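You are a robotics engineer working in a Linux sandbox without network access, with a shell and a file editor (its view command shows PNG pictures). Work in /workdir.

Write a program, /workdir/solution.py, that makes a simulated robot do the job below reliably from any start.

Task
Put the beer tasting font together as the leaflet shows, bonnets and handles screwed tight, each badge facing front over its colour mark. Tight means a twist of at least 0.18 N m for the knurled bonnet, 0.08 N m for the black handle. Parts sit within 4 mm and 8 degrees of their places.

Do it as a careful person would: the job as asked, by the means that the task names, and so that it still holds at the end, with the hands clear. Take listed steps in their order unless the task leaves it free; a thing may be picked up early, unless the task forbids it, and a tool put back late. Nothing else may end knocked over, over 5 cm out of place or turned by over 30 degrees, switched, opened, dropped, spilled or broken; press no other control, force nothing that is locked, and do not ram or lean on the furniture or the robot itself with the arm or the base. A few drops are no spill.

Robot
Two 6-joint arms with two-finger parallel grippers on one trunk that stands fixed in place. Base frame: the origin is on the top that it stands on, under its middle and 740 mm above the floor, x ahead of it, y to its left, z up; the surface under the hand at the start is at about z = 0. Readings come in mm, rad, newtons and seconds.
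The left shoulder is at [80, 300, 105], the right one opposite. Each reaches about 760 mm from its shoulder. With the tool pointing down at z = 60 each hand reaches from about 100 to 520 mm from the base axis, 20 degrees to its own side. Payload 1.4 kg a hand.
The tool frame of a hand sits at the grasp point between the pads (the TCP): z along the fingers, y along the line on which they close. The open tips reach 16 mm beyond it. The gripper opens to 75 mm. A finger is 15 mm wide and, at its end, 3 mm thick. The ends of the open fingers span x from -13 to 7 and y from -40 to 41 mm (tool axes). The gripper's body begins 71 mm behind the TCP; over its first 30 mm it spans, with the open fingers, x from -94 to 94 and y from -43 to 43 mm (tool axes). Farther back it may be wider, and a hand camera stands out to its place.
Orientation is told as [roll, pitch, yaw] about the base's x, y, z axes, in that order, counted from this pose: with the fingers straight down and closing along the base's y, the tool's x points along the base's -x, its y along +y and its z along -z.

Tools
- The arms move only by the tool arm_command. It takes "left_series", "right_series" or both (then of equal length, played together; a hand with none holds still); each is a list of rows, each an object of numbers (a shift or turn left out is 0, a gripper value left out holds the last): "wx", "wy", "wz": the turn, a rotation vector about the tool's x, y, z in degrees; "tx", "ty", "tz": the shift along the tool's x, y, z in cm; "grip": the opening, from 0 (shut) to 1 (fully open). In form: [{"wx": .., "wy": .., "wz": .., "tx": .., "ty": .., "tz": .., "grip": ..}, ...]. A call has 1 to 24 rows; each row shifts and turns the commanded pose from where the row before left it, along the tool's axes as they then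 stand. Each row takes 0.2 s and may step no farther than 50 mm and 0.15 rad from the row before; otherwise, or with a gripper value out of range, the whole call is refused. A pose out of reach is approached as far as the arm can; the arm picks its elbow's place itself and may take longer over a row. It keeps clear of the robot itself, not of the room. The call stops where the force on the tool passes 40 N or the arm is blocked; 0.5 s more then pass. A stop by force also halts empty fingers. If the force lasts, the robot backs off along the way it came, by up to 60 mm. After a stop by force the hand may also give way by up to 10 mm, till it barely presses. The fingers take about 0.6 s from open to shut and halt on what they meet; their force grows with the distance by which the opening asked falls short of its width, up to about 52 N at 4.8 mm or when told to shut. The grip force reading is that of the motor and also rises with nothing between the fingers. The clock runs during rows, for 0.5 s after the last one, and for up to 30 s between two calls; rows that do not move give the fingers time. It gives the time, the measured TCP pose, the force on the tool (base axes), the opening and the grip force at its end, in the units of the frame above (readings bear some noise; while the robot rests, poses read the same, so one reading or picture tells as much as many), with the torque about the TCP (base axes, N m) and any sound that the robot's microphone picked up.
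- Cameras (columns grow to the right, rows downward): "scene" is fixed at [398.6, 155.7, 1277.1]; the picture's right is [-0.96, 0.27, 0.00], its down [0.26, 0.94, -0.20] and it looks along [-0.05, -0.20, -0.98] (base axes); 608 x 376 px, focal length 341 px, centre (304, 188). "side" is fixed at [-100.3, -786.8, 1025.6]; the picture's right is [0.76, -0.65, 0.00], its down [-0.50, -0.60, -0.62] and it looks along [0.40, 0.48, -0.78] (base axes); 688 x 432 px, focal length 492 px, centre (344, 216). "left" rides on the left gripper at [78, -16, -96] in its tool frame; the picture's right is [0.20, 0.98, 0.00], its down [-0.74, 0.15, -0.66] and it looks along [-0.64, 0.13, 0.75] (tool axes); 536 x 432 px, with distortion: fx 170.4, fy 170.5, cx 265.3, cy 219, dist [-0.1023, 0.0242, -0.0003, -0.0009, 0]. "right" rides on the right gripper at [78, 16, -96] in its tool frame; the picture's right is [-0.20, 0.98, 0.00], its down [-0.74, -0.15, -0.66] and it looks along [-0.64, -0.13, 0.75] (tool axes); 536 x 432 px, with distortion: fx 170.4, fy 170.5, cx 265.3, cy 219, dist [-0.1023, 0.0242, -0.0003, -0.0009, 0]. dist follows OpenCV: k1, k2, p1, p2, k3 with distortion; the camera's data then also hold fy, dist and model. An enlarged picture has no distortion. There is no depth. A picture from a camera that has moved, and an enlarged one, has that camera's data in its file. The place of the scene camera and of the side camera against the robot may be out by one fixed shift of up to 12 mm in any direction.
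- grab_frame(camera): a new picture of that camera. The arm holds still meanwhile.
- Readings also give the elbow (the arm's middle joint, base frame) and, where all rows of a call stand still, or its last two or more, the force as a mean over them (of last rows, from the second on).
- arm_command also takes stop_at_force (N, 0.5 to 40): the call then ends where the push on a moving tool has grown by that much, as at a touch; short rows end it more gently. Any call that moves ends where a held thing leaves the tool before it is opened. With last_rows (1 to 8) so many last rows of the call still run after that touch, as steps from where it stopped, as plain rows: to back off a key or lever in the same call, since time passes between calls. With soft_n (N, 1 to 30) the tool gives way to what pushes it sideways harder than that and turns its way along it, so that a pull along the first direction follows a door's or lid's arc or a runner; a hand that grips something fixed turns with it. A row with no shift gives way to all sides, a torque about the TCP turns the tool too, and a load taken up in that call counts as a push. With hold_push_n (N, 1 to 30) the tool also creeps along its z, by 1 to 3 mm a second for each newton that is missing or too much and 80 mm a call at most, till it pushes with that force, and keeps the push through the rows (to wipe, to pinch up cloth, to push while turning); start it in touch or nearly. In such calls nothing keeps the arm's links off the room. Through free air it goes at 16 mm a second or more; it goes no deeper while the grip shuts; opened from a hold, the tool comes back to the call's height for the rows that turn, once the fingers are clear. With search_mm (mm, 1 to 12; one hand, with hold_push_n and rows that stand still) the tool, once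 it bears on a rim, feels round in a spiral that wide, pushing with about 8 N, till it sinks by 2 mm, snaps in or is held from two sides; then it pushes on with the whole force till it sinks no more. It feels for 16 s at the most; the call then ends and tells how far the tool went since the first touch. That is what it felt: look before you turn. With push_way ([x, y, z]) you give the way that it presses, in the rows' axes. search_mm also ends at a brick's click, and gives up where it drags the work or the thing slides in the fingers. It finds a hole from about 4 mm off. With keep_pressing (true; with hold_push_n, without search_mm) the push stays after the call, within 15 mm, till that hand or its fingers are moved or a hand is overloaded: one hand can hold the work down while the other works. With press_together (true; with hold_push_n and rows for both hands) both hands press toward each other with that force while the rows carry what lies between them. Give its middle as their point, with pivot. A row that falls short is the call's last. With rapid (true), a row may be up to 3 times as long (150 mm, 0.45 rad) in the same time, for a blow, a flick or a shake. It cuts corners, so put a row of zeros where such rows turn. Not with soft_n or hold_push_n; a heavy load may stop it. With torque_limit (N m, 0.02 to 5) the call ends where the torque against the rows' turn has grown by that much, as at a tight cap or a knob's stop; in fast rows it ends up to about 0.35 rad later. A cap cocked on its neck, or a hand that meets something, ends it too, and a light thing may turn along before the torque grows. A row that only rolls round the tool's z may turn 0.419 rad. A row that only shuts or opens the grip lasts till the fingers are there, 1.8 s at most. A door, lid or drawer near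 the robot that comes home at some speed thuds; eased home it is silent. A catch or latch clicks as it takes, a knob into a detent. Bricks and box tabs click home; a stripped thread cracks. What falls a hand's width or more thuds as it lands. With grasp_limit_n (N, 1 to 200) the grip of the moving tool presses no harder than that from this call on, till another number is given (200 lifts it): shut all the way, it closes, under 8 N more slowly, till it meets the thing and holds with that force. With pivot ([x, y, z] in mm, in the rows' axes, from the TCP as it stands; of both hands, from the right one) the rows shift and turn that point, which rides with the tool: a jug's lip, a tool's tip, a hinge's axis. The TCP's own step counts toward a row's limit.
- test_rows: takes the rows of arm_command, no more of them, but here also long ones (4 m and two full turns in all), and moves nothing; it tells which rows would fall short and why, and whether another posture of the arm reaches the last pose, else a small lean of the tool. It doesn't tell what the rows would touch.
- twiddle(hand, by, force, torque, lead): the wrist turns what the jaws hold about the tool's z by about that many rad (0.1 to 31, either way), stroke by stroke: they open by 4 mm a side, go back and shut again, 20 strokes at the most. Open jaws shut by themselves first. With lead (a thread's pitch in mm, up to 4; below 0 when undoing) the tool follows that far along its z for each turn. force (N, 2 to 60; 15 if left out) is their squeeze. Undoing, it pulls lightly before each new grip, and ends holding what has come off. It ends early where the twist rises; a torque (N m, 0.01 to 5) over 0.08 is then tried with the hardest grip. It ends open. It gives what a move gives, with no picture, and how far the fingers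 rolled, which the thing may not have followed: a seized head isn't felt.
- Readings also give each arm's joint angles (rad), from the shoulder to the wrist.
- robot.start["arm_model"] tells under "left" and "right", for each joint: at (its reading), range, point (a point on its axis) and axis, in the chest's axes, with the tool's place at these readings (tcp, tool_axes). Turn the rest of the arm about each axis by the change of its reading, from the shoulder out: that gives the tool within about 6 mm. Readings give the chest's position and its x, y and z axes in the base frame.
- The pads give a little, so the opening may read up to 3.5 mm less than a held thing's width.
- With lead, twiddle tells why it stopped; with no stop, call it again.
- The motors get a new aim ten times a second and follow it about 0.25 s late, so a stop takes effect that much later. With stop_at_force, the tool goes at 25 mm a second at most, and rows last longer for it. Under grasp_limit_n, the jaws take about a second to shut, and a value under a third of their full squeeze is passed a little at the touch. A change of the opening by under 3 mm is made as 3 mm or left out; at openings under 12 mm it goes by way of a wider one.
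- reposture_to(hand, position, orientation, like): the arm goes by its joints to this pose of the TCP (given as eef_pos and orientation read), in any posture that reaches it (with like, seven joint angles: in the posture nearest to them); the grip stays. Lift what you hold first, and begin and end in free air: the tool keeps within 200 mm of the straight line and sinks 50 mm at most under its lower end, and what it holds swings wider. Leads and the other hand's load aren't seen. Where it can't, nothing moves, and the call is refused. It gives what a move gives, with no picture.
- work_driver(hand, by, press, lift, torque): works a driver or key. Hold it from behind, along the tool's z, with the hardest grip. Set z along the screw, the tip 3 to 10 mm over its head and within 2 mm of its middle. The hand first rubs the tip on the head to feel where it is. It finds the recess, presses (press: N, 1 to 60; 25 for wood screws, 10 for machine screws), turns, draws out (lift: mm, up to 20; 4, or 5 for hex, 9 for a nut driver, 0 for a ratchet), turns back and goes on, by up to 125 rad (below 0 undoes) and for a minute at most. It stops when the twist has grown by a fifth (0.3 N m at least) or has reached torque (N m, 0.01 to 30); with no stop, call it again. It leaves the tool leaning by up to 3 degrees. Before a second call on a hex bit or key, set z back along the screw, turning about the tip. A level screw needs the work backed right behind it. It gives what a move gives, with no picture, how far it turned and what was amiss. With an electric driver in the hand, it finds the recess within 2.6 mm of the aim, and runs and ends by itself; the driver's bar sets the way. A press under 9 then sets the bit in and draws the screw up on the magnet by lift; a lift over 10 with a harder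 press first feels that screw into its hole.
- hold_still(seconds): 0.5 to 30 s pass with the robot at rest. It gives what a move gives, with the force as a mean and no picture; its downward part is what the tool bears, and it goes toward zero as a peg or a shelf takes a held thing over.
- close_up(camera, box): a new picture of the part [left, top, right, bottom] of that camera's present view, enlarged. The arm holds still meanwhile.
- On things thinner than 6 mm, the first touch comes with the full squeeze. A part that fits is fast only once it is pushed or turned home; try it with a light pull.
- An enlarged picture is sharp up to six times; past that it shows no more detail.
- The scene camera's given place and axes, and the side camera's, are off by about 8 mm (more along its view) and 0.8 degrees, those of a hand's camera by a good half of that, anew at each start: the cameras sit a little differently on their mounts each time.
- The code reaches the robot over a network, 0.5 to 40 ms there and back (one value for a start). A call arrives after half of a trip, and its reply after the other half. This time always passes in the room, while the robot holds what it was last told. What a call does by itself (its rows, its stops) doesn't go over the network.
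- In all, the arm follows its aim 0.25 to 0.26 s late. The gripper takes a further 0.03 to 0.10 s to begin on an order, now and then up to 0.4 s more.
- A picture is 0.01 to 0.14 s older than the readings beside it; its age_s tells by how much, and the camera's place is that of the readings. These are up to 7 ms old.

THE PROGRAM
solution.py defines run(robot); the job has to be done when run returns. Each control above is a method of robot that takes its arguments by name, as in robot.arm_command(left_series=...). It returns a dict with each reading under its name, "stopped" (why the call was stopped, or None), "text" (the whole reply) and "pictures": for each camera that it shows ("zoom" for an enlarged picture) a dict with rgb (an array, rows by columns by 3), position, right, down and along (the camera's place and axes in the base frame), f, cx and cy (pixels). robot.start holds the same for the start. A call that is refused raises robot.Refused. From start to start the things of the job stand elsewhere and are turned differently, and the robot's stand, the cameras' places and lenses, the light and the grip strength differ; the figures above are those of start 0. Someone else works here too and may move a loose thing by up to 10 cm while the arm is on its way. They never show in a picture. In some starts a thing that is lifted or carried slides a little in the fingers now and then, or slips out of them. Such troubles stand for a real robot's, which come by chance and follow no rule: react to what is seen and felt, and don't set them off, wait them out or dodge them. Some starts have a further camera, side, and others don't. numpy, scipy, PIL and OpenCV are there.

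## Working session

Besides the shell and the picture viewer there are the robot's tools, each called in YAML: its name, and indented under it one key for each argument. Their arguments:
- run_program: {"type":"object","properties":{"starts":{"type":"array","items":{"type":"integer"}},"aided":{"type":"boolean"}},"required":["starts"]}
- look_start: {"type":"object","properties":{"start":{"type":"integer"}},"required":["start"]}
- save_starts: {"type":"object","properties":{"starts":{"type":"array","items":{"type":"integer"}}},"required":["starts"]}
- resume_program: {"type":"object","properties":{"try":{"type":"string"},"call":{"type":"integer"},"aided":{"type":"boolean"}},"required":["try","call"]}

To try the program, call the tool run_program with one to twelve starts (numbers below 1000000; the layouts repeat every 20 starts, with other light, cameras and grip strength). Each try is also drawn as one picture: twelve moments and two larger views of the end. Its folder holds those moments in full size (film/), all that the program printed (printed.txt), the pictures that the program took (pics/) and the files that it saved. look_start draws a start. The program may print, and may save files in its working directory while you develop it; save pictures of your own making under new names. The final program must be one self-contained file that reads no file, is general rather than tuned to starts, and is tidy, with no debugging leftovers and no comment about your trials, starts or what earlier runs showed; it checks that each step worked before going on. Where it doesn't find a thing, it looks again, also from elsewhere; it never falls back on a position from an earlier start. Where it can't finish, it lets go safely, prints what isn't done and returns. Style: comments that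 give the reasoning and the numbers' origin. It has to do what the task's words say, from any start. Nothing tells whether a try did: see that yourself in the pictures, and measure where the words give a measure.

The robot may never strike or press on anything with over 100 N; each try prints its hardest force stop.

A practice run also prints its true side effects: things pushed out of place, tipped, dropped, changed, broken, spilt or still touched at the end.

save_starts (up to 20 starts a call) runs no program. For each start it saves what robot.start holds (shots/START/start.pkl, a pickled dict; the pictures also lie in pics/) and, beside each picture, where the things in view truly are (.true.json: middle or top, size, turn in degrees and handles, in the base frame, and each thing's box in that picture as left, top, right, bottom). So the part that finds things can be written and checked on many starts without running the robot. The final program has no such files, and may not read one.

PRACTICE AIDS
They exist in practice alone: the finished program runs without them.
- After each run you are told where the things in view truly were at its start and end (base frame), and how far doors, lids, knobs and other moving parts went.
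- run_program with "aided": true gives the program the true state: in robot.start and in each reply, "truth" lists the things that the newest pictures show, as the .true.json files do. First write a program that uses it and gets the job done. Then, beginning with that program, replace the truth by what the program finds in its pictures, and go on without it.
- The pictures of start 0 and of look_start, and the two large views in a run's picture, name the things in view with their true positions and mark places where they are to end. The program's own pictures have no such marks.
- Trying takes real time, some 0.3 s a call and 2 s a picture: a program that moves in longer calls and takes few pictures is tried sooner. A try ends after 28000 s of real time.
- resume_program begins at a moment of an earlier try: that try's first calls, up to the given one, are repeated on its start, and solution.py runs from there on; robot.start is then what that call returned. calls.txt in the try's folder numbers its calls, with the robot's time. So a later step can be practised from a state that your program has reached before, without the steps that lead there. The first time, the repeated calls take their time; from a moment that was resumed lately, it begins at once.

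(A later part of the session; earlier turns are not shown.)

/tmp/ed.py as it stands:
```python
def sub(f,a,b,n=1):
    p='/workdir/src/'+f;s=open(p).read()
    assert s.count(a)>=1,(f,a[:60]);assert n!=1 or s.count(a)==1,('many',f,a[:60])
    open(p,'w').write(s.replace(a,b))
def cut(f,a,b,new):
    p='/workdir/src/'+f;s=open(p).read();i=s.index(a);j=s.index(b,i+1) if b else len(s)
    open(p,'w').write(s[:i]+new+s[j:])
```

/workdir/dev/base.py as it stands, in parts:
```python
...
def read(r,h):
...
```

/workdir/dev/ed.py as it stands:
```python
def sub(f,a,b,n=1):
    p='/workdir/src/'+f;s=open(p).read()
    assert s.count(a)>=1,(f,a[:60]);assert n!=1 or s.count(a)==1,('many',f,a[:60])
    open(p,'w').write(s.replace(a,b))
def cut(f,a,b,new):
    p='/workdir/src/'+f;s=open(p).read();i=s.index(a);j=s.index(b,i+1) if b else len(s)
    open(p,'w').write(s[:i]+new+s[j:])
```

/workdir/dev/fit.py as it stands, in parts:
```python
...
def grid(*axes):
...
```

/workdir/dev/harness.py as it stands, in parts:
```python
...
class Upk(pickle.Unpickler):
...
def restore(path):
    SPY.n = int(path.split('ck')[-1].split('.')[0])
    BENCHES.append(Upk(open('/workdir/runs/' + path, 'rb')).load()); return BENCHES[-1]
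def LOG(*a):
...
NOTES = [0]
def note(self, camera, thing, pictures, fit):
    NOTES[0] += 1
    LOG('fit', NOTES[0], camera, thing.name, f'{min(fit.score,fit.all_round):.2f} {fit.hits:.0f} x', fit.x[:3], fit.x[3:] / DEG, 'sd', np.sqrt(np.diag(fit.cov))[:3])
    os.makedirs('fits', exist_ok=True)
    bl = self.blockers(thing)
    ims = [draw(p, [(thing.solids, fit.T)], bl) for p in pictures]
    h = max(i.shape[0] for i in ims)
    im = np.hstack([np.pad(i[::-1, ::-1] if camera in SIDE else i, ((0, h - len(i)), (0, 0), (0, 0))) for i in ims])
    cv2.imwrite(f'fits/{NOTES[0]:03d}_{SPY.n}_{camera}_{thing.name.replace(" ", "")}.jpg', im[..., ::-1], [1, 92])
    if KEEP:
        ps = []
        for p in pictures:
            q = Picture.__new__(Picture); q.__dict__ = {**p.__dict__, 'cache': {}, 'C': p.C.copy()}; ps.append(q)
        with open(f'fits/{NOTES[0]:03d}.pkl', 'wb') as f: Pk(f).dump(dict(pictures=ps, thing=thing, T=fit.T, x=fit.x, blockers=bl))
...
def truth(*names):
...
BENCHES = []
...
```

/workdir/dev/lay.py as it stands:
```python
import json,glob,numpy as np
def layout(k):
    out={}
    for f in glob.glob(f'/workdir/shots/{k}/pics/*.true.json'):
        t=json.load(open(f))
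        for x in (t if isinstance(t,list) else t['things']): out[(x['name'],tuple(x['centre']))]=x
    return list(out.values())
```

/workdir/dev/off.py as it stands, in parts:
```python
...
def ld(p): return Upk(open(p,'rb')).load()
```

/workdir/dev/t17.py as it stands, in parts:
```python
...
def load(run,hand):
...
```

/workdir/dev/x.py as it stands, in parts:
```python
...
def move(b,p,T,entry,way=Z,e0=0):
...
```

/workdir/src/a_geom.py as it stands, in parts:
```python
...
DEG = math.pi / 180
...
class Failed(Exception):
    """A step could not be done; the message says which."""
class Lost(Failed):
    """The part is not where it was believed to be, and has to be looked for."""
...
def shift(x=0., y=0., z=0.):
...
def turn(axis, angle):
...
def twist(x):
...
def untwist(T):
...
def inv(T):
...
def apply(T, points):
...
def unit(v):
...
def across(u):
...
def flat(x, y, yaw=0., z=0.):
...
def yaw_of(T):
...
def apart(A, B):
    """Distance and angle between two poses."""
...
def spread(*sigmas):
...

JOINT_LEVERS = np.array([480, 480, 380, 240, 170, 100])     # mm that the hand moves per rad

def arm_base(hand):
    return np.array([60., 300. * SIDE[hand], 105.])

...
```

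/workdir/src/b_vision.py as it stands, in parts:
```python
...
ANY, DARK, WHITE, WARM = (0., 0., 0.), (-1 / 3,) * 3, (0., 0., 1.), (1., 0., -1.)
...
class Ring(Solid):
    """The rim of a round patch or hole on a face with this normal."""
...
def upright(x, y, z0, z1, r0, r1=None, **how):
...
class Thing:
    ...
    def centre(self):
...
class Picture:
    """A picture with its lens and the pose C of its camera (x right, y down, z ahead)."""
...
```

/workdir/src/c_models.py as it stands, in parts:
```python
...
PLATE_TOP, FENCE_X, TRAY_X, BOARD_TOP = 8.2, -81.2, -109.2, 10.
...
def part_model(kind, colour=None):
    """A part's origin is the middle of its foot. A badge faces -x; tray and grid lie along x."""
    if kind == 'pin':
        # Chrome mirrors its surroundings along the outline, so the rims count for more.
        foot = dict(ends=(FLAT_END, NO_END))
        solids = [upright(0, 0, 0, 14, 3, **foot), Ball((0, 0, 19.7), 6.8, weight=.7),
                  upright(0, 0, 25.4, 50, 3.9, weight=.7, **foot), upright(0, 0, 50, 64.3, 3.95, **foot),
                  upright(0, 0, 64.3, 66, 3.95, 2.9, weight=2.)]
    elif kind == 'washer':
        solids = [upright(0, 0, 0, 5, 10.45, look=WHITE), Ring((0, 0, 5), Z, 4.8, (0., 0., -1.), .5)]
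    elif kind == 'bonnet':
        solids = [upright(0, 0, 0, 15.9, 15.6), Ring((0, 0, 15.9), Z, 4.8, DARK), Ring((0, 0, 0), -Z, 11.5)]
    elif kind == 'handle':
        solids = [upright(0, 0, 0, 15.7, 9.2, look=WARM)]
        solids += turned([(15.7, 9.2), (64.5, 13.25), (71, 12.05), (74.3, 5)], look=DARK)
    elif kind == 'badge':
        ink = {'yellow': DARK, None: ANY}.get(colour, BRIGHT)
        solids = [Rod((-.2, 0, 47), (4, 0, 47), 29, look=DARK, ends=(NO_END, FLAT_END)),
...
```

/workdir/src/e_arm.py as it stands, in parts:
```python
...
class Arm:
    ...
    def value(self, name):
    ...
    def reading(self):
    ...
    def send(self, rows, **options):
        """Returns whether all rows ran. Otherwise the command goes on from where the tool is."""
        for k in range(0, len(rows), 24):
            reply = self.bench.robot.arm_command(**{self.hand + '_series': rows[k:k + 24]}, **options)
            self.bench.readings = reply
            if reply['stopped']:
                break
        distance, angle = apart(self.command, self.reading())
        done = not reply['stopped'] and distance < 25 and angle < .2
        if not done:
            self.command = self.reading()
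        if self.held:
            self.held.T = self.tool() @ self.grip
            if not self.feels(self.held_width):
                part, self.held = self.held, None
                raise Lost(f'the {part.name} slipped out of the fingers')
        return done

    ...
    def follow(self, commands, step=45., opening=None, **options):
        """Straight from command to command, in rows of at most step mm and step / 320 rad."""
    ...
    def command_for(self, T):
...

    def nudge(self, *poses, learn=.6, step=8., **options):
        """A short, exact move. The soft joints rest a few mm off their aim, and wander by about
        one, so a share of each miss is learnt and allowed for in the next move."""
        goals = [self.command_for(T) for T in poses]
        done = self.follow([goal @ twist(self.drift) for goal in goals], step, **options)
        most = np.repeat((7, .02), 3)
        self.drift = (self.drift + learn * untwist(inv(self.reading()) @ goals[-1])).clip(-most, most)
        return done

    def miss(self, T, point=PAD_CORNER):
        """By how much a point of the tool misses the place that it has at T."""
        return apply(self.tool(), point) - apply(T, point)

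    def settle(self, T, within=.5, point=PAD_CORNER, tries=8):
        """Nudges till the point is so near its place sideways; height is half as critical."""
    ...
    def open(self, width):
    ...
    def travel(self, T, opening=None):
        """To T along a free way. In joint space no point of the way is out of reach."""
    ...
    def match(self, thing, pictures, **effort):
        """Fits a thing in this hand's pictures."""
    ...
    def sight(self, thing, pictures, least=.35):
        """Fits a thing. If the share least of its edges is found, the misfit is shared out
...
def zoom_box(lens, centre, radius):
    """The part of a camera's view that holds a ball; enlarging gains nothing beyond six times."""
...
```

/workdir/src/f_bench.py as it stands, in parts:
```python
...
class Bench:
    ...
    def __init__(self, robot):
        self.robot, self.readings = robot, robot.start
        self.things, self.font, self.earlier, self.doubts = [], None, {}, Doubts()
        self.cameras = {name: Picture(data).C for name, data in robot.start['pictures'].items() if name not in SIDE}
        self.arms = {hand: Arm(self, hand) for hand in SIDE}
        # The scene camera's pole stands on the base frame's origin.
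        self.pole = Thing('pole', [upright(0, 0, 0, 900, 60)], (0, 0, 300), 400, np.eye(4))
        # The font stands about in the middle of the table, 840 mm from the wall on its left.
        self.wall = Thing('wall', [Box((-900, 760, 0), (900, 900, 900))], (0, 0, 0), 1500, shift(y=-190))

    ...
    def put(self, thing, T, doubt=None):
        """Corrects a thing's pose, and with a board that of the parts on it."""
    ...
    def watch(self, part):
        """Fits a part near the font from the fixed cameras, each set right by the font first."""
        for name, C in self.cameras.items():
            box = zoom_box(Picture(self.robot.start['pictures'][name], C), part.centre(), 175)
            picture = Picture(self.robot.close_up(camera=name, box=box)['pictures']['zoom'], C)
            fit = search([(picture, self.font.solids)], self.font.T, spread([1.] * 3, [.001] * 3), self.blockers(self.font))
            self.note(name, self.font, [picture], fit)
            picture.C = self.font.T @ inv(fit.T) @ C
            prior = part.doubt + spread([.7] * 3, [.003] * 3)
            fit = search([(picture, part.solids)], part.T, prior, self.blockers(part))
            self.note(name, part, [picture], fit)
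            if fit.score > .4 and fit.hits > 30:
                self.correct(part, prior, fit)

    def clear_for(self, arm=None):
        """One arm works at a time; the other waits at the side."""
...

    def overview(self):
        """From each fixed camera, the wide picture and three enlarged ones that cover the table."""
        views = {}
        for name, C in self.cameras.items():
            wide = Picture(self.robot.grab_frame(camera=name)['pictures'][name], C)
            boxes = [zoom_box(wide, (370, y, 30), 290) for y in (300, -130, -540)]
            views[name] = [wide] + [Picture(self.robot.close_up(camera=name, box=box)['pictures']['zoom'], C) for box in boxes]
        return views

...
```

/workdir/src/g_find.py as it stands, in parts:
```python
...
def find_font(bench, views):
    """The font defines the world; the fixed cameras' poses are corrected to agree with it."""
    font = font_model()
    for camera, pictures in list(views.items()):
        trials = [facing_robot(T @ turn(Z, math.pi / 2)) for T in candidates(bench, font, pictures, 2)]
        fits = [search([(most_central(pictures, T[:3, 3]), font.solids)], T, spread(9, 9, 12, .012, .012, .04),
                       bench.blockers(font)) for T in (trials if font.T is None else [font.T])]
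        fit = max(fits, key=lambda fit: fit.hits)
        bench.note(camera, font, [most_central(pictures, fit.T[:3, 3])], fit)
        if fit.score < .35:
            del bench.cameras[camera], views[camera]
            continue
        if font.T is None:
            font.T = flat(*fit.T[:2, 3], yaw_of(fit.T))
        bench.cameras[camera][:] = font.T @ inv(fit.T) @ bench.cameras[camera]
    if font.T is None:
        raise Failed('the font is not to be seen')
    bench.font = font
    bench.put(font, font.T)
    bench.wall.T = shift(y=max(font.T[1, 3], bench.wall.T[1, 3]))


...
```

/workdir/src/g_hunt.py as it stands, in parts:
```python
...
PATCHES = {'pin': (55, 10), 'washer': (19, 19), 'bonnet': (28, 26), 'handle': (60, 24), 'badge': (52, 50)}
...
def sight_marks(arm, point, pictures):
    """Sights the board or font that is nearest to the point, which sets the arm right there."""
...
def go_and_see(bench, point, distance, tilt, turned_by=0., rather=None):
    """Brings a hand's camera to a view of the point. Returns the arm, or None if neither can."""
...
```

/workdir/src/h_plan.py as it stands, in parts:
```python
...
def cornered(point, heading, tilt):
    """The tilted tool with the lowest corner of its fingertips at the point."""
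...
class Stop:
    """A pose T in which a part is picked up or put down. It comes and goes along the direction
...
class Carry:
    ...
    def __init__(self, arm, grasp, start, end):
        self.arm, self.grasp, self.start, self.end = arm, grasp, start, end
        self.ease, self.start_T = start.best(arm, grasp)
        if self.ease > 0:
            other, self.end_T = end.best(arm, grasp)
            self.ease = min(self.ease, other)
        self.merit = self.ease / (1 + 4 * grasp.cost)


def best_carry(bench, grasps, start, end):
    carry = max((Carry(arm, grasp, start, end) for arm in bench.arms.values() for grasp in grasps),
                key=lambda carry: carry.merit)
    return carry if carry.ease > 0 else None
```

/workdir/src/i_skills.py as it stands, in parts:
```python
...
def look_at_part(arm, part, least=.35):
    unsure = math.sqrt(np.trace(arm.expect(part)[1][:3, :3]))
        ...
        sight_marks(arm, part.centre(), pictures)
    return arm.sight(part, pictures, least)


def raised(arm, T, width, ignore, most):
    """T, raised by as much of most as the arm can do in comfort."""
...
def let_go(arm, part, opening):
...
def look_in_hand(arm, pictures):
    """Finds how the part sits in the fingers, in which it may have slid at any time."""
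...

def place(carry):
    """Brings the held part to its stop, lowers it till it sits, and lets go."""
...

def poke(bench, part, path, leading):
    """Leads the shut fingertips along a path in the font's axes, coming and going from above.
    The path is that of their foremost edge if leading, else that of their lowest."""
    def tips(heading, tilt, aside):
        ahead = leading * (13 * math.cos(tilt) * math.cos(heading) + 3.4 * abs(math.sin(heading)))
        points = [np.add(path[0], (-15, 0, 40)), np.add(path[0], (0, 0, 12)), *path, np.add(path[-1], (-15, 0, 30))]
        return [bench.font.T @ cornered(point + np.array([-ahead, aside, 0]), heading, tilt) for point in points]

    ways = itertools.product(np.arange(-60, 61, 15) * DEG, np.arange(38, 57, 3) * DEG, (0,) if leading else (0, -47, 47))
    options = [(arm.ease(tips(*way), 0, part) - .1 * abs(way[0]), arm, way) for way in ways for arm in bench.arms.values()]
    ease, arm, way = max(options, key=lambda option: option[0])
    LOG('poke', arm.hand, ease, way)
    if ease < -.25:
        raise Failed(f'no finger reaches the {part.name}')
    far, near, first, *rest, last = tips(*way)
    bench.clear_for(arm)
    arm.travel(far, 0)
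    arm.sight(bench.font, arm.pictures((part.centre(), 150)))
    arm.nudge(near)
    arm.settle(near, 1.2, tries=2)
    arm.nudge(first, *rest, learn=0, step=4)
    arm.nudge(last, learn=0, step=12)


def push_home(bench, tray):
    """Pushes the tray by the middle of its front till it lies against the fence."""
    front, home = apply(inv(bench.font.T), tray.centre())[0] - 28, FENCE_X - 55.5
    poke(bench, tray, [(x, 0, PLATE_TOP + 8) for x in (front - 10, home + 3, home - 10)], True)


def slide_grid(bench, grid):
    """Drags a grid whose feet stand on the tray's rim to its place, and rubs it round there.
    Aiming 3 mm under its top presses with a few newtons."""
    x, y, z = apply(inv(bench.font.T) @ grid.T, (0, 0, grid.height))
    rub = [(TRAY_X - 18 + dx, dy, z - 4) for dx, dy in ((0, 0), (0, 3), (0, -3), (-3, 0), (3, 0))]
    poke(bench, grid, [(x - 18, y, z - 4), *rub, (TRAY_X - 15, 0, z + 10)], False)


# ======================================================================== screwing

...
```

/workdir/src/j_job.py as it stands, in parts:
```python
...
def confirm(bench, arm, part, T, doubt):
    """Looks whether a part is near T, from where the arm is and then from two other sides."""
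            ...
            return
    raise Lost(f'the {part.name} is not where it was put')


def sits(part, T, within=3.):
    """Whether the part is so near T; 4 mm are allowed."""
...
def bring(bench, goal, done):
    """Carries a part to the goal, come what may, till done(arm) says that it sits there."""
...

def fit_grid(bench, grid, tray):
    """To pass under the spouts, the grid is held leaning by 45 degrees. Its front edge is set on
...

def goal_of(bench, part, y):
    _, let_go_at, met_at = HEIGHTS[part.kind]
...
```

```bash
cd /workdir && cat > /tmp/e.py <<'EOF'
exec(open('/workdir/dev/ed.py').read())
sub('a_geom.py','''hand moves per rad

def arm_base''','''hand moves per rad


def arm_base''')
cut('e_arm.py','    def nudge(self','    def miss(self','''    def nudge(self, *poses, learn=.6, step=8., pressing=(0, 0, 0), **options):
        """A short, exact move. The soft joints rest a few mm off their aim, and wander by about
        one, so a share of each miss is learnt and allowed for in the next move; but not a miss
        along the line on which the hand is pressing."""
        goals = [self.command_for(T) for T in poses]
        done = self.follow([goal @ twist(self.drift) for goal in goals], step, **options)
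        miss, line = untwist(inv(self.reading()) @ goals[-1]), np.r_[pressing @ self.tool()[:3, :3], 0, 0, 0]
        most = np.repeat((7, .02), 3)
        self.drift = (self.drift + learn * (miss - miss @ line * line)).clip(-most, most)
        return done

''')
cut('e_arm.py','        for k in range(0, len(rows), 24):','        if not done:','''        robot, done = self.bench.robot, True
        for k in range(0, len(rows), 24):
            try:
                self.bench.readings = robot.arm_command(**{self.hand + '_series': rows[k:k + 24]}, **options)
                done = not self.bench.readings['stopped']
            except robot.Refused as why:
                LOG('REFUSED', why)
                done = False
            if not done:
                break
        distance, angle = apart(self.command, self.reading())
        done = done and distance < 25 and angle < .2
''')
sub('c_models.py',"solids = [upright(0, 0, 0, 5, 10.45, look=WHITE), Ring((0, 0, 5), Z, 4.8, (0., 0., -1.), .5)]",
 "# White, but in the hand's shade it is darker than what lies behind it.\n        solids = [upright(0, 0, 0, 5, 10.45), Ring((0, 0, 5), Z, 4.8, weight=.5)]")
cut('i_skills.py','def place(carry):','def poke(','''def place(carry, insist=True):
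    """Brings the held part to its stop, lowers it till it sits, and lets go. If it does not
    go in, it is lifted again; or, without insist, let go where it stands."""
    arm, stop, part, bench = carry.arm, carry.end, carry.end.part, carry.arm.bench
    long, spot = part.kind not in PATCHES, carry.end_T[:3, 3] + stop.way * stop.entry
    arm.travel(carry.tool(46 + stop.entry) if long else raised(arm, carry.tool(stop.entry + 6), arm.held_width, part, 24))
    for gap in (7, 4):
        pictures = arm.pictures((spot, 150 if long else 65))
        sight_marks(arm, spot, pictures)
        look_in_hand(arm, pictures)
        if long:
            # The fingers hide the far end of a long part, so its own camera cannot tell where
            # along its length it is held.
            part.doubt[0, 0] += 25
            bench.watch(part)
        arm.nudge(carry.tool(stop.entry + gap))
        arm.settle(carry.tool(stop.entry + gap), .7, arm.grip[:3, 3], tries=5)
        LOG('over', part.T[:3, 3] - carry.end_T[:3, 3])
    if not lower(carry) and insist:
        arm.nudge(carry.tool(stop.entry + 6), learn=0)
        raise Failed(f'the {part.name} does not go in')
    let_go(arm, part, carry.grasp.opening)


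# Where a hole is felt for: mm along the camera's line of sight, which is the less sure, and across.
FEELING = ((2, 0), (-2, 0), (0, 1.5), (0, -1.5), (3.5, 0), (-3.5, 0), (-2.5, 2.5), (2.5, 2.5),
           (2.5, -2.5), (-2.5, -2.5), (-5, 0), (5, 0))


def lower(carry):
    """Lowers the held part in steps of 6 mm, so that it presses with 6 N at most on a rim that
    it meets, and rubs it about there till it sinks on. Returns whether it got down."""
    arm, part, way = carry.arm, carry.end.part, carry.end.way
    sideways = unit(np.cross(way, part.centre() - apply(arm.tool(), arm.mount[:3, 3])))
    asides, aside = (np.array(FEELING) @ [np.cross(sideways, way), sideways]).tolist(), np.zeros(3)
    if part.kind == 'tray':
        # It lands on one corner. An end that has come down on a rail slides off it.
        asides = [along * carry.end_T[:3, 0] for along in (7, -7, 0)]
    while carry.height() > 1.5:
        before = carry.height()
        arm.nudge(shift(*aside) @ carry.tool(max(before - 6, -3)), learn=.5, step=4, pressing=way)
        LOG('down', np.round(aside, 1), part.T[:3, 3] - carry.end_T[:3, 3], arm.value('force'))
        if before - carry.height() < 1:
            if not asides or carry.height() < 3 and part.kind != 'tray':
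                break
            aside = asides.pop(0)
            LOG('rub', round(carry.height(), 1))
    return carry.height() < (6.5 if part.kind == 'tray' else 3)


''')
sub('h_plan.py','''        self.merit = self.ease / (1 + 4 * grasp.cost)
''','''        self.merit = self.ease / (1 + 4 * grasp.cost)

    def tool(self, height):
        """The tool's pose that has the held part so high over its place."""
        return shift(*self.end.way * height) @ self.end_T @ inv(self.arm.grip)

    def height(self):
        return (self.end.part.T[:3, 3] - self.end_T[:3, 3]) @ self.end.way
''')
cut('i_skills.py','def poke(','def push_home','''def poke(bench, part, path, leading):
    """Leads the shut fingertips along a path in the font's axes, coming and going from above.
    The path is that of their foremost edge if leading, else that of their lowest. Each point
    comes with a shift by which the aim lies beyond it: the soft arm presses with 1 N per mm."""
    points = [np.add(path[0][0], (-15, 0, 40)), np.add(path[0][0], (0, 0, 12)),
              *(point for point, _ in path), np.add(path[-1][0], (-15, 0, 30))]

    def tips(heading, tilt, aside):
        ahead = leading * (13 * math.cos(tilt) * math.cos(heading) + 3.4 * abs(math.sin(heading)))
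        return [bench.font.T @ cornered(point + np.array([-ahead, aside, 0]), heading, tilt) for point in points]

    ways = itertools.product(np.arange(-60, 61, 15) * DEG, np.arange(38, 57, 3) * DEG, (0,) if leading else (0, -47, 47))
    options = [(arm.ease(tips(*way), 0, part) - .1 * abs(way[0]), arm, way) for way in ways for arm in bench.arms.values()]
    ease, arm, way = max(options, key=lambda option: option[0])
    LOG('poke', arm.hand, ease, way)
    if ease < -.25:
        raise Failed(f'no finger reaches the {part.name}')
    far, near, *touches, last = tips(*way)
    bench.clear_for(arm)
    arm.travel(far, 0)
    arm.sight(bench.font, arm.pictures((part.centre(), 150)))
    arm.nudge(near)
    arm.settle(near, 1.2, tries=2)
    for T, (_, beyond) in zip(touches, path):
        arm.nudge(shift(*bench.font.T[:3, :3] @ beyond) @ T, learn=.5 * (not any(beyond[:2])), step=4, pressing=unit(beyond))
        LOG('touch', arm.miss(T), arm.value('force'))
    arm.nudge(last, learn=0, step=12)


''')
cut('i_skills.py','def push_home','# ======================================================================== screwing','''def push_home(bench, tray):
    """Pushes the tray by the middle of its front till it lies against the fence."""
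    front, home = apply(inv(bench.font.T), tray.centre())[0] - 28, FENCE_X - 55.5
    poke(bench, tray, [((x, 0, PLATE_TOP + 8), (beyond, 0, 0)) for x, beyond in ((front - 10, 0), (home, 9), (home - 10, 0))], True)


def slide_grid(bench, grid):
    """Drags a grid whose feet stand on the tray's rim to its place, and rubs it round there."""
    x, y, z = apply(inv(bench.font.T) @ grid.T, (0, 0, grid.height))
    rub = [(TRAY_X + dx, dy) for dx, dy in ((0, 0), (0, 3), (0, -3), (-3, 0), (3, 0))]
    path = [((x - 18, y, z), (0, 0, -5)) for x, y in [(x, y)] + rub]
    poke(bench, grid, path + [((TRAY_X - 15, 0, z + 10), (0, 0, 0))], False)


''')
cut('j_job.py','def fit_grid','def goal_of','''# A grid that is not seated has its feet on the tray's rim at one side, some 4 mm off and 6 mm up.
RIDING = [shift(0, s * 4, 3) @ turn(X, s * .115) for s in (-1, 1)] + [shift(s * 4, 0, 3) @ turn(Y, -s * .023) for s in (-1, 1)]


def seated(arm, grid, home):
    """Whether the grid matches a picture better lying in the tray than riding on any side."""
    pictures, fits = arm.pictures((grid.centre(), 155)), []
    arm.sight(arm.bench.font, pictures)
    for S in [np.eye(4)] + RIDING:
        arm.bench.put(grid, home @ S, spread(1, 1.3, .3, .005, .002, .008))
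        fits.append(arm.match(grid, pictures))
    best = max(fits, key=lambda fit: fit.score)
    arm.bench.note(arm.hand, grid, pictures, best)
    LOG('seated', np.array([f.score for f in fits]), untwist(inv(home) @ best.T))
    arm.bench.put(grid, best.T)
    return best is fits[0]


def fit_grid(bench, grid, tray):
    """To pass under the spouts, the grid is held leaning by 45 degrees. Its front edge is set on
    the tray's rim; let go, it tips down, and its chamfered feet centre it. They do so from 2 mm
    too far back to 6 mm too far forward, so the aim is forward."""
    hinge = shift(TRAY_X - 27.8, 0, PLATE_TOP + 22.2)
    leaning, home = (bench.font.T @ shift(x) @ hinge @ turn(Y, -lean) @ flat(27.8, 0, math.pi / 2, -6.2)
                     for x, lean in ((-3.5, 45 * DEG), (0, 0)))

    def done(arm):
        for tries_left in (3, 2, 1, 0):
            arm = confirm(bench, go_and_see(bench, apply(home, grid.middle), 220, 40 * DEG, 0., arm), grid, home, spread(3, 3, 2, .05, .01, .02))
            if sits(grid, home, 6) and seated(arm, grid, home):
                return True
            if not tries_left or not sits(grid, home, 20):
                return False
            slide_grid(bench, grid)
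            truth('tray', 'grid')
            push_home(bench, tray)
    bench.grid_done = done
    if getattr(bench, 'only_check', 0): return done(None)
    bring(bench, Stop(grid, leaning, 10, leaning[:3, 2]), done)


''')
sub('j_job.py',"    bench.grid_done = done\n","")
sub('j_job.py','''            return
    raise Lost(f'the {part.name} is not where it was put')''','''            return arm
    raise Lost(f'the {part.name} is not where it was put')''')
EOF
python /tmp/e.py && cat > dev/e13.py <<'EOF'
def experiment(robot):
    b = restore('027_start2/ck234.pkl')
    for p in b.parts:
        if p.kind == 'washer': p.solids = part_model('washer').solids
    of = lambda kind: [p for p in b.parts if p.kind == kind]
    b.only_check = 1
    LOG(fit_grid(b, of('grid')[0], of('tray')[0]))
EOF
./mk dev/e13.py; cat dev/x.py | head -30; ls runs/027_start2
```

```text
def rel(b,t): 
    T=inv(b.font.T)@t.T;return T[:3,3].round(2),(rotvec(T)/DEG).round(1)
def parts(b,kind): return [t for t in b.things if t.kind==kind]
def tr(name,cam='scene',z=-1):
    SPY.grab_frame(camera=cam);t=[t for t in SPY.truth or () if name in t['name'] and t['centre'][2]>z]
    return [(t['centre'],t['yaw'],t['tilt']) for t in t]
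def shot(a,name,c,r,items=()):
    p=a.pictures((c,r),wide=False)[0]
    im=draw(p,[(t.solids,t.T) for t in items],[],9)[::-1,::-1]
    cv2.imwrite(f's{SPY.n:03d}_{name}.jpg',im[...,::-1],[1,92]);return p
def fix(b): return b,b.arms['left'],b.arms['right']
def move(b,p,T,entry,way=Z,e0=0):
    gs=list_grasps(p.kind);c=best_carry(b,gs,Stop(p,p.T,e0),Stop(p,b.font.T@T,entry,b.font.T[:3,:3]@way))
    LOG('carry',p.name,c.arm.hand,gs.index(c.grasp),c.ease)
    pick(c);LOG('grip',untwist(c.arm.grip@c.grasp.G),c.arm.width(),tr(p.kind,c.arm.hand));place(c);LOG('placed',rel(b,p),tr(p.kind,c.arm.hand));return c
calls.pkl
calls.txt
ck184.pkl
ck234.pkl
ck268.pkl
ck301.pkl
ck333.pkl
ck398.pkl
ck66.pkl
film
film.png
fits
log.txt
pics
printed.txt
solution.py
```

resume_program:
  try: "027_start2"
  call: 234
  aided: true

```text
start 2: the program ran to its end; ended at 276 s after 4 calls; force stops 0; side effects: none; picture: runs/028_start2/film.png
truly, at the start (base frame, mm): ball pin middle [336.0, -47.0, 43.0], turned -95.0 degrees; nylon washer middle [339.0, -2.0, 21.0], turned -95.0 degrees; yellow beer badge middle [250.0, -528.0, 48.0], turned -103.0 degrees; ball pin middle [410.0, -54.0, 43.0], turned -95.0 degrees; nylon washer middle [414.0, -9.0, 21.0], turned -95.0 degrees; blue beer badge middle [323.0, -545.0, 48.0], turned -103.0 degrees; ball pin middle [485.0, -60.0, 43.0], turned -95.0 degrees; nylon washer middle [489.0, -15.0, 21.0], turned -95.0 degrees; red beer badge middle [176.0, -512.0, 48.0], turned -103.0 degrees; narrow drip tray middle [336.0, 164.0, 11.0], turned 10.0 degrees; drip grid middle [314.0, -663.0, 7.0], turned 5.0 degrees; knurled bonnet middle [343.0, 42.0, 18.0], turned -95.0 degrees; black handle middle [192.0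, -441.0, 48.0], turned -103.0 degrees; knurled bonnet middle [434.0, 40.0, 18.0], turned -158.0 degrees; black handle middle [265.0, -457.0, 48.0], turned -103.0 degrees; knurled bonnet middle [493.0, 29.0, 18.0], turned -95.0 degrees
truly, at the end (base frame, mm): ball pin middle [336.0, -47.0, 43.0], turned -95.0 degrees; nylon washer middle [339.0, -2.0, 21.0], turned -95.0 degrees; yellow beer badge middle [250.0, -528.0, 48.0], turned -103.0 degrees; ball pin middle [410.0, -54.0, 43.0], turned -95.0 degrees; nylon washer middle [414.0, -9.0, 21.0], turned -95.0 degrees; blue beer badge middle [323.0, -545.0, 48.0], turned -103.0 degrees; ball pin middle [485.0, -60.0, 43.0], turned -95.0 degrees; nylon washer middle [489.0, -15.0, 21.0], turned -95.0 degrees; red beer badge middle [176.0, -512.0, 48.0], turned -103.0 degrees; narrow drip tray middle [332.0, -249.0, 19.0], turned -89.0 degrees; drip grid middle [337.0, -249.0, 34.0], turned 90.0 degrees; knurled bonnet middle [343.0, 42.0, 18.0], turned -95.0 degrees; black handle middle [192.0, -441.0, 48.0], turned -103.0 degrees; knurled bonnet middle [434.0, 40.0, 18.0], turned -158.0 degrees; black handle middle [265.0, -457.0, 48.0], turned -103.0 degrees; knurled bonnet middle [493.0, 29.0, 18.0], turned -95.0 degrees
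KeyError: 'side'
```

```bash
cd /workdir && cat > /tmp/e.py <<'EOF'
exec(open('/workdir/dev/ed.py').read())
sub('f_bench.py',"self.cameras = {name: Picture(data).C for","self.cameras = {name: Picture(data) for")
sub('f_bench.py','''        for name, C in self.cameras.items():
            box = zoom_box(Picture(self.robot.start['pictures'][name], C), part.centre(), 175)
            picture = Picture(self.robot.close_up(camera=name, box=box)['pictures']['zoom'], C)
''','''        for name, lens in self.cameras.items():
            picture = self.enlarged(name, part.centre(), 175)
''')
sub('f_bench.py',"picture.C = self.font.T @ inv(fit.T) @ C","picture.C = self.font.T @ inv(fit.T) @ lens.C")
cut('f_bench.py','    def overview(self)','    def note','''    def enlarged(self, camera, centre, radius):
        lens = self.cameras[camera]
        return Picture(self.robot.close_up(camera=camera, box=zoom_box(lens, centre, radius))['pictures']['zoom'], lens.C)

    def overview(self):
        """From each fixed camera, the wide picture and three enlarged ones that cover the table."""
        return {name: [Picture(self.robot.grab_frame(camera=name)['pictures'][name], lens.C)]
                + [self.enlarged(name, (370, y, 30), 290) for y in (300, -130, -540)] for name, lens in self.cameras.items()}

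''')
sub('g_find.py',"bench.cameras[camera][:] = font.T @ inv(fit.T) @ bench.cameras[camera]","bench.cameras[camera].C[:] = font.T @ inv(fit.T) @ bench.cameras[camera].C")
s=open('/workdir/dev/harness.py').read()
s=s.replace("""    BENCHES.append(Upk(open('/workdir/runs/' + path, 'rb')).load()); return BENCHES[-1]""","""    BENCHES.append(Upk(open('/workdir/runs/' + path, 'rb')).load()); b = BENCHES[-1]
    for n, C in b.cameras.items():
        if isinstance(C, np.ndarray): b.cameras[n] = b.earlier[n][0]
    for p in b.parts: p.solids = part_model(p.kind, p.colour).solids
    return b""")
open('/workdir/dev/harness.py','w').write(s)
EOF
python /tmp/e.py; ./mk dev/e13.py; ./lg 027_start2 30 110
```

```text
 #11fon.77/453^39 #12fon.75/433^2 #13boa.84/250 #14pin.64/23 #15pin.76/74 #16pin.80/91 #17was.82/43 #18was.91/80 #19was.95/74 #20bon.74/64 #21bon.09/13 #22bon.84/108 #23boa.93/253^3 #24han.72/29 #25han.78/79 #26han.80/89 #27bad.43/107 #28bad.64/183 #29bad.70/201
[66] ('yellow', 'blue', 'red') ['red badge', 'yellow badge', 'blue badge'] missing ['bonnet', 'red badge'] ck66 #30boa.83/329^4 #31bon.18/28 #32boa.79/236 #33bon.76/95
[75] found bonnet [457.92 24.4 17.95] [0.02 -0.01 1. ] #34boa.60/182 #35bad.67/232
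[80] found red badge [135.51 -511.87 47.59] [-0.01 -0. 1. ]
[80] carry tray right final 0.18 [1.1 -26.7 25.4 0. 2.8 0. ] #36tra.92/179^3 #37tra.78/160 #38tra.97/203 #39tra.95/162 #40fon.76/187 #41tra.66/106 #42fon.74/428 #43tra.89/74^3 #44fon.84/438 #45tra.65/58 #46fon.72/329 #47tra.67/113 #48fon.72/424 #49tra.88/72
```

resume_program:
  try: "027_start2"
  call: 234
  aided: true

```text
start 2: the program ran to its end; ended at 308 s after 39 calls; force stops 0; side effects: none; picture: runs/029_start2/film.png
truly, at the start (base frame, mm): ball pin middle [336.0, -47.0, 43.0], turned -95.0 degrees; nylon washer middle [339.0, -2.0, 21.0], turned -95.0 degrees; yellow beer badge middle [250.0, -528.0, 48.0], turned -103.0 degrees; ball pin middle [410.0, -54.0, 43.0], turned -95.0 degrees; nylon washer middle [414.0, -9.0, 21.0], turned -95.0 degrees; blue beer badge middle [323.0, -545.0, 48.0], turned -103.0 degrees; ball pin middle [485.0, -60.0, 43.0], turned -95.0 degrees; nylon washer middle [489.0, -15.0, 21.0], turned -95.0 degrees; red beer badge middle [176.0, -512.0, 48.0], turned -103.0 degrees; narrow drip tray middle [336.0, 164.0, 11.0], turned 10.0 degrees; drip grid middle [314.0, -663.0, 7.0], turned 5.0 degrees; knurled bonnet middle [343.0, 42.0, 18.0], turned -95.0 degrees; black handle middle [192.0, -441.0, 48.0], turned -103.0 degrees; knurled bonnet middle [434.0, 40.0, 18.0], turned -158.0 degrees; black handle middle [265.0, -457.0, 48.0], turned -103.0 degrees; knurled bonnet middle [493.0, 29.0, 18.0], turned -95.0 degrees
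truly, at the end (base frame, mm): ball pin middle [336.0, -47.0, 43.0], turned -95.0 degrees; nylon washer middle [339.0, -2.0, 21.0], turned -95.0 degrees; yellow beer badge middle [250.0, -528.0, 48.0], turned -103.0 degrees; ball pin middle [410.0, -54.0, 43.0], turned -95.0 degrees; nylon washer middle [414.0, -9.0, 21.0], turned -95.0 degrees; blue beer badge middle [323.0, -545.0, 48.0], turned -103.0 degrees; ball pin middle [485.0, -60.0, 43.0], turned -95.0 degrees; nylon washer middle [489.0, -15.0, 21.0], turned -95.0 degrees; red beer badge middle [176.0, -512.0, 48.0], turned -103.0 degrees; narrow drip tray middle [336.0, -249.0, 19.0], turned -90.0 degrees; drip grid middle [339.0, -249.0, 34.0], turned 88.0 degrees; knurled bonnet middle [343.0, 42.0, 18.0], turned -95.0 degrees; black handle middle [192.0, -441.0, 48.0], turned -103.0 degrees; knurled bonnet middle [434.0, 40.0, 18.0], turned -158.0 degrees; black handle middle [265.0, -457.0, 48.0], turned -103.0 degrees; knurled bonnet middle [493.0, 29.0, 18.0], turned -95.0 degrees
```

```bash
cd /workdir && ./lg 029_start2; grep -n "font" runs/027_start2/log.txt | head -4; ls runs/029_start2/fits/*.jpg
```

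```text
 #1fon.74/278 #2gri.65/292^2
[237] confirm grid [1.17 -2.26 0.98 1.13 -0.55 -1.11] #3fon.78/406 #4gri.82/180^2 #5fon.81/444 #6gri.72/130
[240]  truth narrow drip tray [332.0, -249.0, 19.0] yaw -89.0 tilt 0 [8.0, 30.0]
[240]  truth drip grid [337.0, -249.0, 34.0] yaw 90.0 tilt 1 [24.0, 44.0]
[240] confirm grid [0.64 -0.9 1.48 1.27 -0.85 -0.66] #7fon.73/283 #8gri.58/296
[242] seated [0.45 0.35 0.44 0.34 0.69] [3.78 -0.74 3.05 0. -0.02 -0. ]
[242] poke right 1.0 (np.float64(0.0), np.float64(0.767944870877505), -47) #9fon.72/254
[248] touch [1.09 -0.2 -2.55] [-0.9, 0.6, 1.1]
[249] touch [1.62 2.35 -2.35] [-2.6, -0.5, 0.8]
[250] touch [0.99 -1.14 -2.75] [5.1, -1.8, 2.6]
[251] touch [0.9 0.49 -2.45] [3.6, 2.7, 0.8]
[252] touch [1.9 -1.78 -2.57] [0.3, -0.1, -1.1]
[253] touch [-1.94 -0.65 -3.44] [-2.3, -0.5, 1.3]
[254] touch [-2.95 0.62 -2.87] [0.8, -0.4, -1.7]
[256]  truth narrow drip tray [332.0, -249.0, 19.0] yaw -89.0 tilt 0 [8.0, 30.0]
[256]  truth drip grid [336.0, -249.0, 34.0] yaw 89.0 tilt 1 [24.0, 44.0]
[256] poke right 0.09108810860819444 (np.float64(0.0), np.float64(0.767944870877505), 0) #10fon.59/168
[262] touch [0.93 0.52 0.96] [-1.5, 0.7, 3.3]
[263] touch [0.42 -1.66 -7.65] [-4.9, 0.4, 1.1]
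[264] touch [2.34 0.2 0.63] [1.8, -1.4, 0.6] #11fon.70/259 #12gri.57/239
[268] confirm grid [1.34 -0.69 0.12 0.16 -0.18 -0.16] #13fon.77/405 #14gri.70/148 #15fon.80/433 #16gri.71/125
[271]  truth narrow drip tray [336.0, -249.0, 19.0] yaw -90.0 tilt 0 [8.0, 30.0]
[271]  truth drip grid [339.0, -249.0, 34.0] yaw 88.0 tilt 1 [24.0, 44.0]
[271] confirm grid [1.44 -0.9 0.1 0.14 -0.19 -0.16] #17fon.71/275 #18gri.47/230
[273] seated [0.54 0.43 0.47 0.38 0.48] [0.31 -0.79 0.05 0. -0. -0. ]
[273] True ck273
1:[10] fit 1 scene font 0.76 304 x [-3.88 -5.68  5.48] [-0.    0.39  1.28] sd [0.77 2.13 4.9 ]
2:[10] fit 2 side font 0.85 445 x [17.38  0.9   7.05] [-0.    0.32  0.57] sd [1.66 1.76 5.52]
9:[23] fit 9 left font 0.66 371 x [ 26.64  16.2  -16.05] [0.82 2.72 1.56] sd [0.4  0.8  0.52]
10:[26] fit 10 left font 0.45 262 x [-0.03 -1.06  0.56] [-0.05 -0.06 -0.07] sd [0.39 0.75 0.56]
runs/029_start2/fits/001_237_right_font.jpg
runs/029_start2/fits/002_237_right_grid.jpg
runs/029_start2/fits/003_238_scene_font.jpg
runs/029_start2/fits/004_238_scene_grid.jpg
runs/029_start2/fits/005_239_side_font.jpg
runs/029_start2/fits/006_239_side_grid.jpg
runs/029_start2/fits/007_242_right_font.jpg
runs/029_start2/fits/008_242_right_grid.jpg
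runs/029_start2/fits/009_245_right_font.jpg
runs/029_start2/fits/010_259_right_font.jpg
runs/029_start2/fits/011_268_right_font.jpg
runs/029_start2/fits/012_268_right_grid.jpg
runs/029_start2/fits/013_269_scene_font.jpg
runs/029_start2/fits/014_269_scene_grid.jpg
runs/029_start2/fits/015_270_side_font.jpg
runs/029_start2/fits/016_270_side_grid.jpg
runs/029_start2/fits/017_273_right_font.jpg
runs/029_start2/fits/018_273_right_grid.jpg
```

```bash
cd /workdir && ./vf 029_start2 1.5 10z 18z; python - <<'EOF'
exec(open('dev/off.py').read())
class Spy: pass
b=ld('runs/027_start2/ck234.pkl')
print(b.font.T[:3,3],yaw_of(b.font.T)/DEG)
for t in b.things:
    if t.kind=='bonnet': print(t.centre(), t.board and t.board.name)
EOF
```

```text
[ 408.43 -253.05    0.  ] -0.721378519067278
[310.71  39.68  17.95] parts board
[459.24  24.41  17.93] parts board
[457.92  24.4   17.95] None
```

View /tmp/a.png

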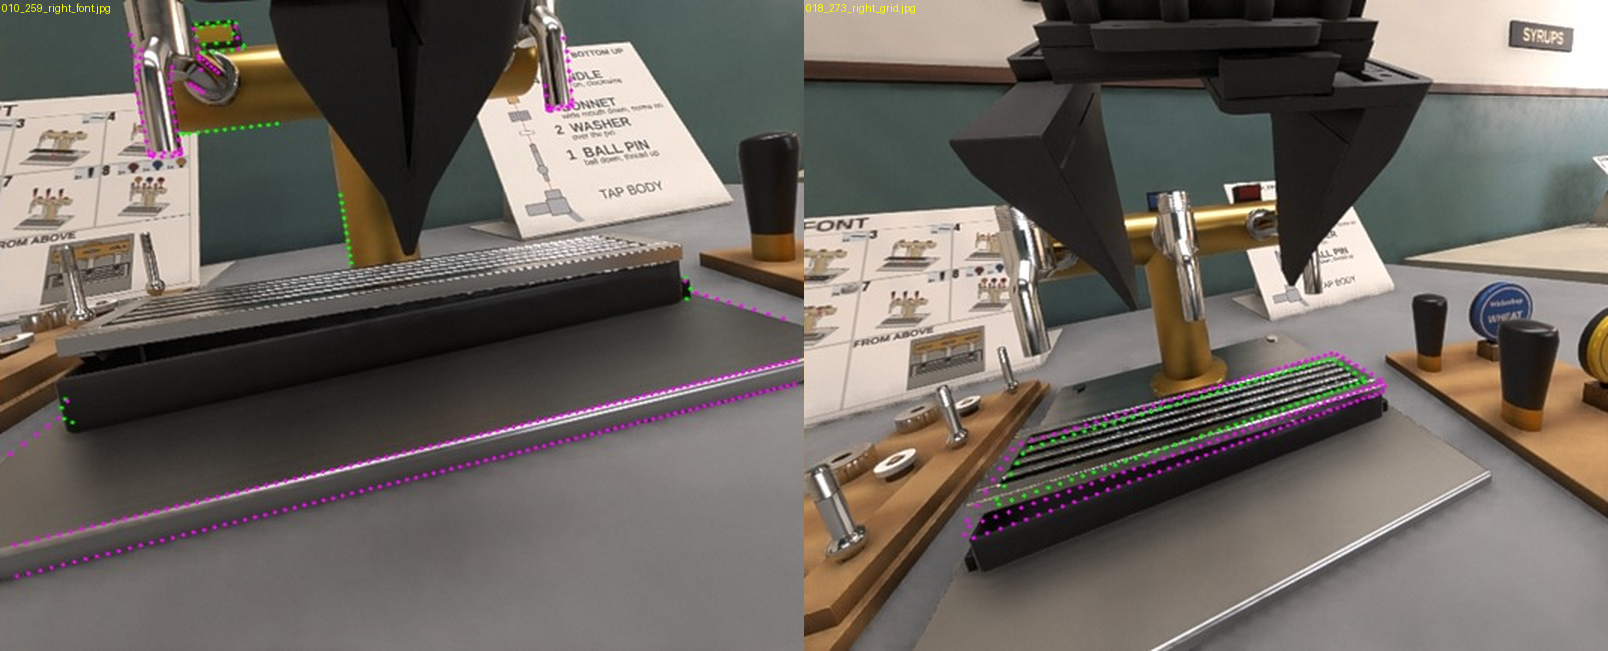

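```bash
cd /workdir && ./vf 027_start2 0.75 30 31 32z 33 21 27; sed -n '/\[66\]/,/\[80\]/p' runs/027_start2/log.txt | cut -c1-150
```

```text
[66] fit 27 right red badge 0.43 107 x [ 0.74 -0.1  -0.1 ] [ 0.02 -0.23  0.12] sd [0.23 0.64 0.7 ]
[66] fit 28 right yellow badge 0.64 183 x [-0.03  0.75 -0.18] [-0.09  0.08 -0.05] sd [0.37 0.56 0.52]
[66] fit 29 right blue badge 0.70 201 x [-0.    1.   -0.36] [-0.11  0.04  0.11] sd [0.54 0.56 0.49]
[66] ('yellow', 'blue', 'red') ['red badge', 'yellow badge', 'blue badge'] missing ['bonnet', 'red badge']
[66] checkpoint 66
[71] fit 30 left parts board 0.83 329 x [ 2.54 -2.99  4.24] [-0.61 -0.21 -0.12] sd [0.18 0.19 0.29]
[71] fit 31 left bonnet 0.18 28 x [-0.3  -0.39  0.  ] [-0.05 -0.03 -0.  ] sd [1.27 0.7  1.28]
[74] fit 32 left parts board 0.79 236 x [-0.69 -0.3  -0.35] [-0.02  0.07 -0.16] sd [0.17 0.35 0.49]
[75] fit 33 left bonnet 0.76 95 x [ 0.37 -0.35 -0.42] [ 0.24  0.36 -0.  ] sd [1.3  0.72 1.18]
[75] found bonnet [457.92  24.4   17.95] [ 0.02 -0.01  1.  ]
[80] fit 34 right handle board 0.60 182 x [ 1.23  0.88 -0.07] [0.08 0.   0.08] sd [0.21 0.27 0.34]
```

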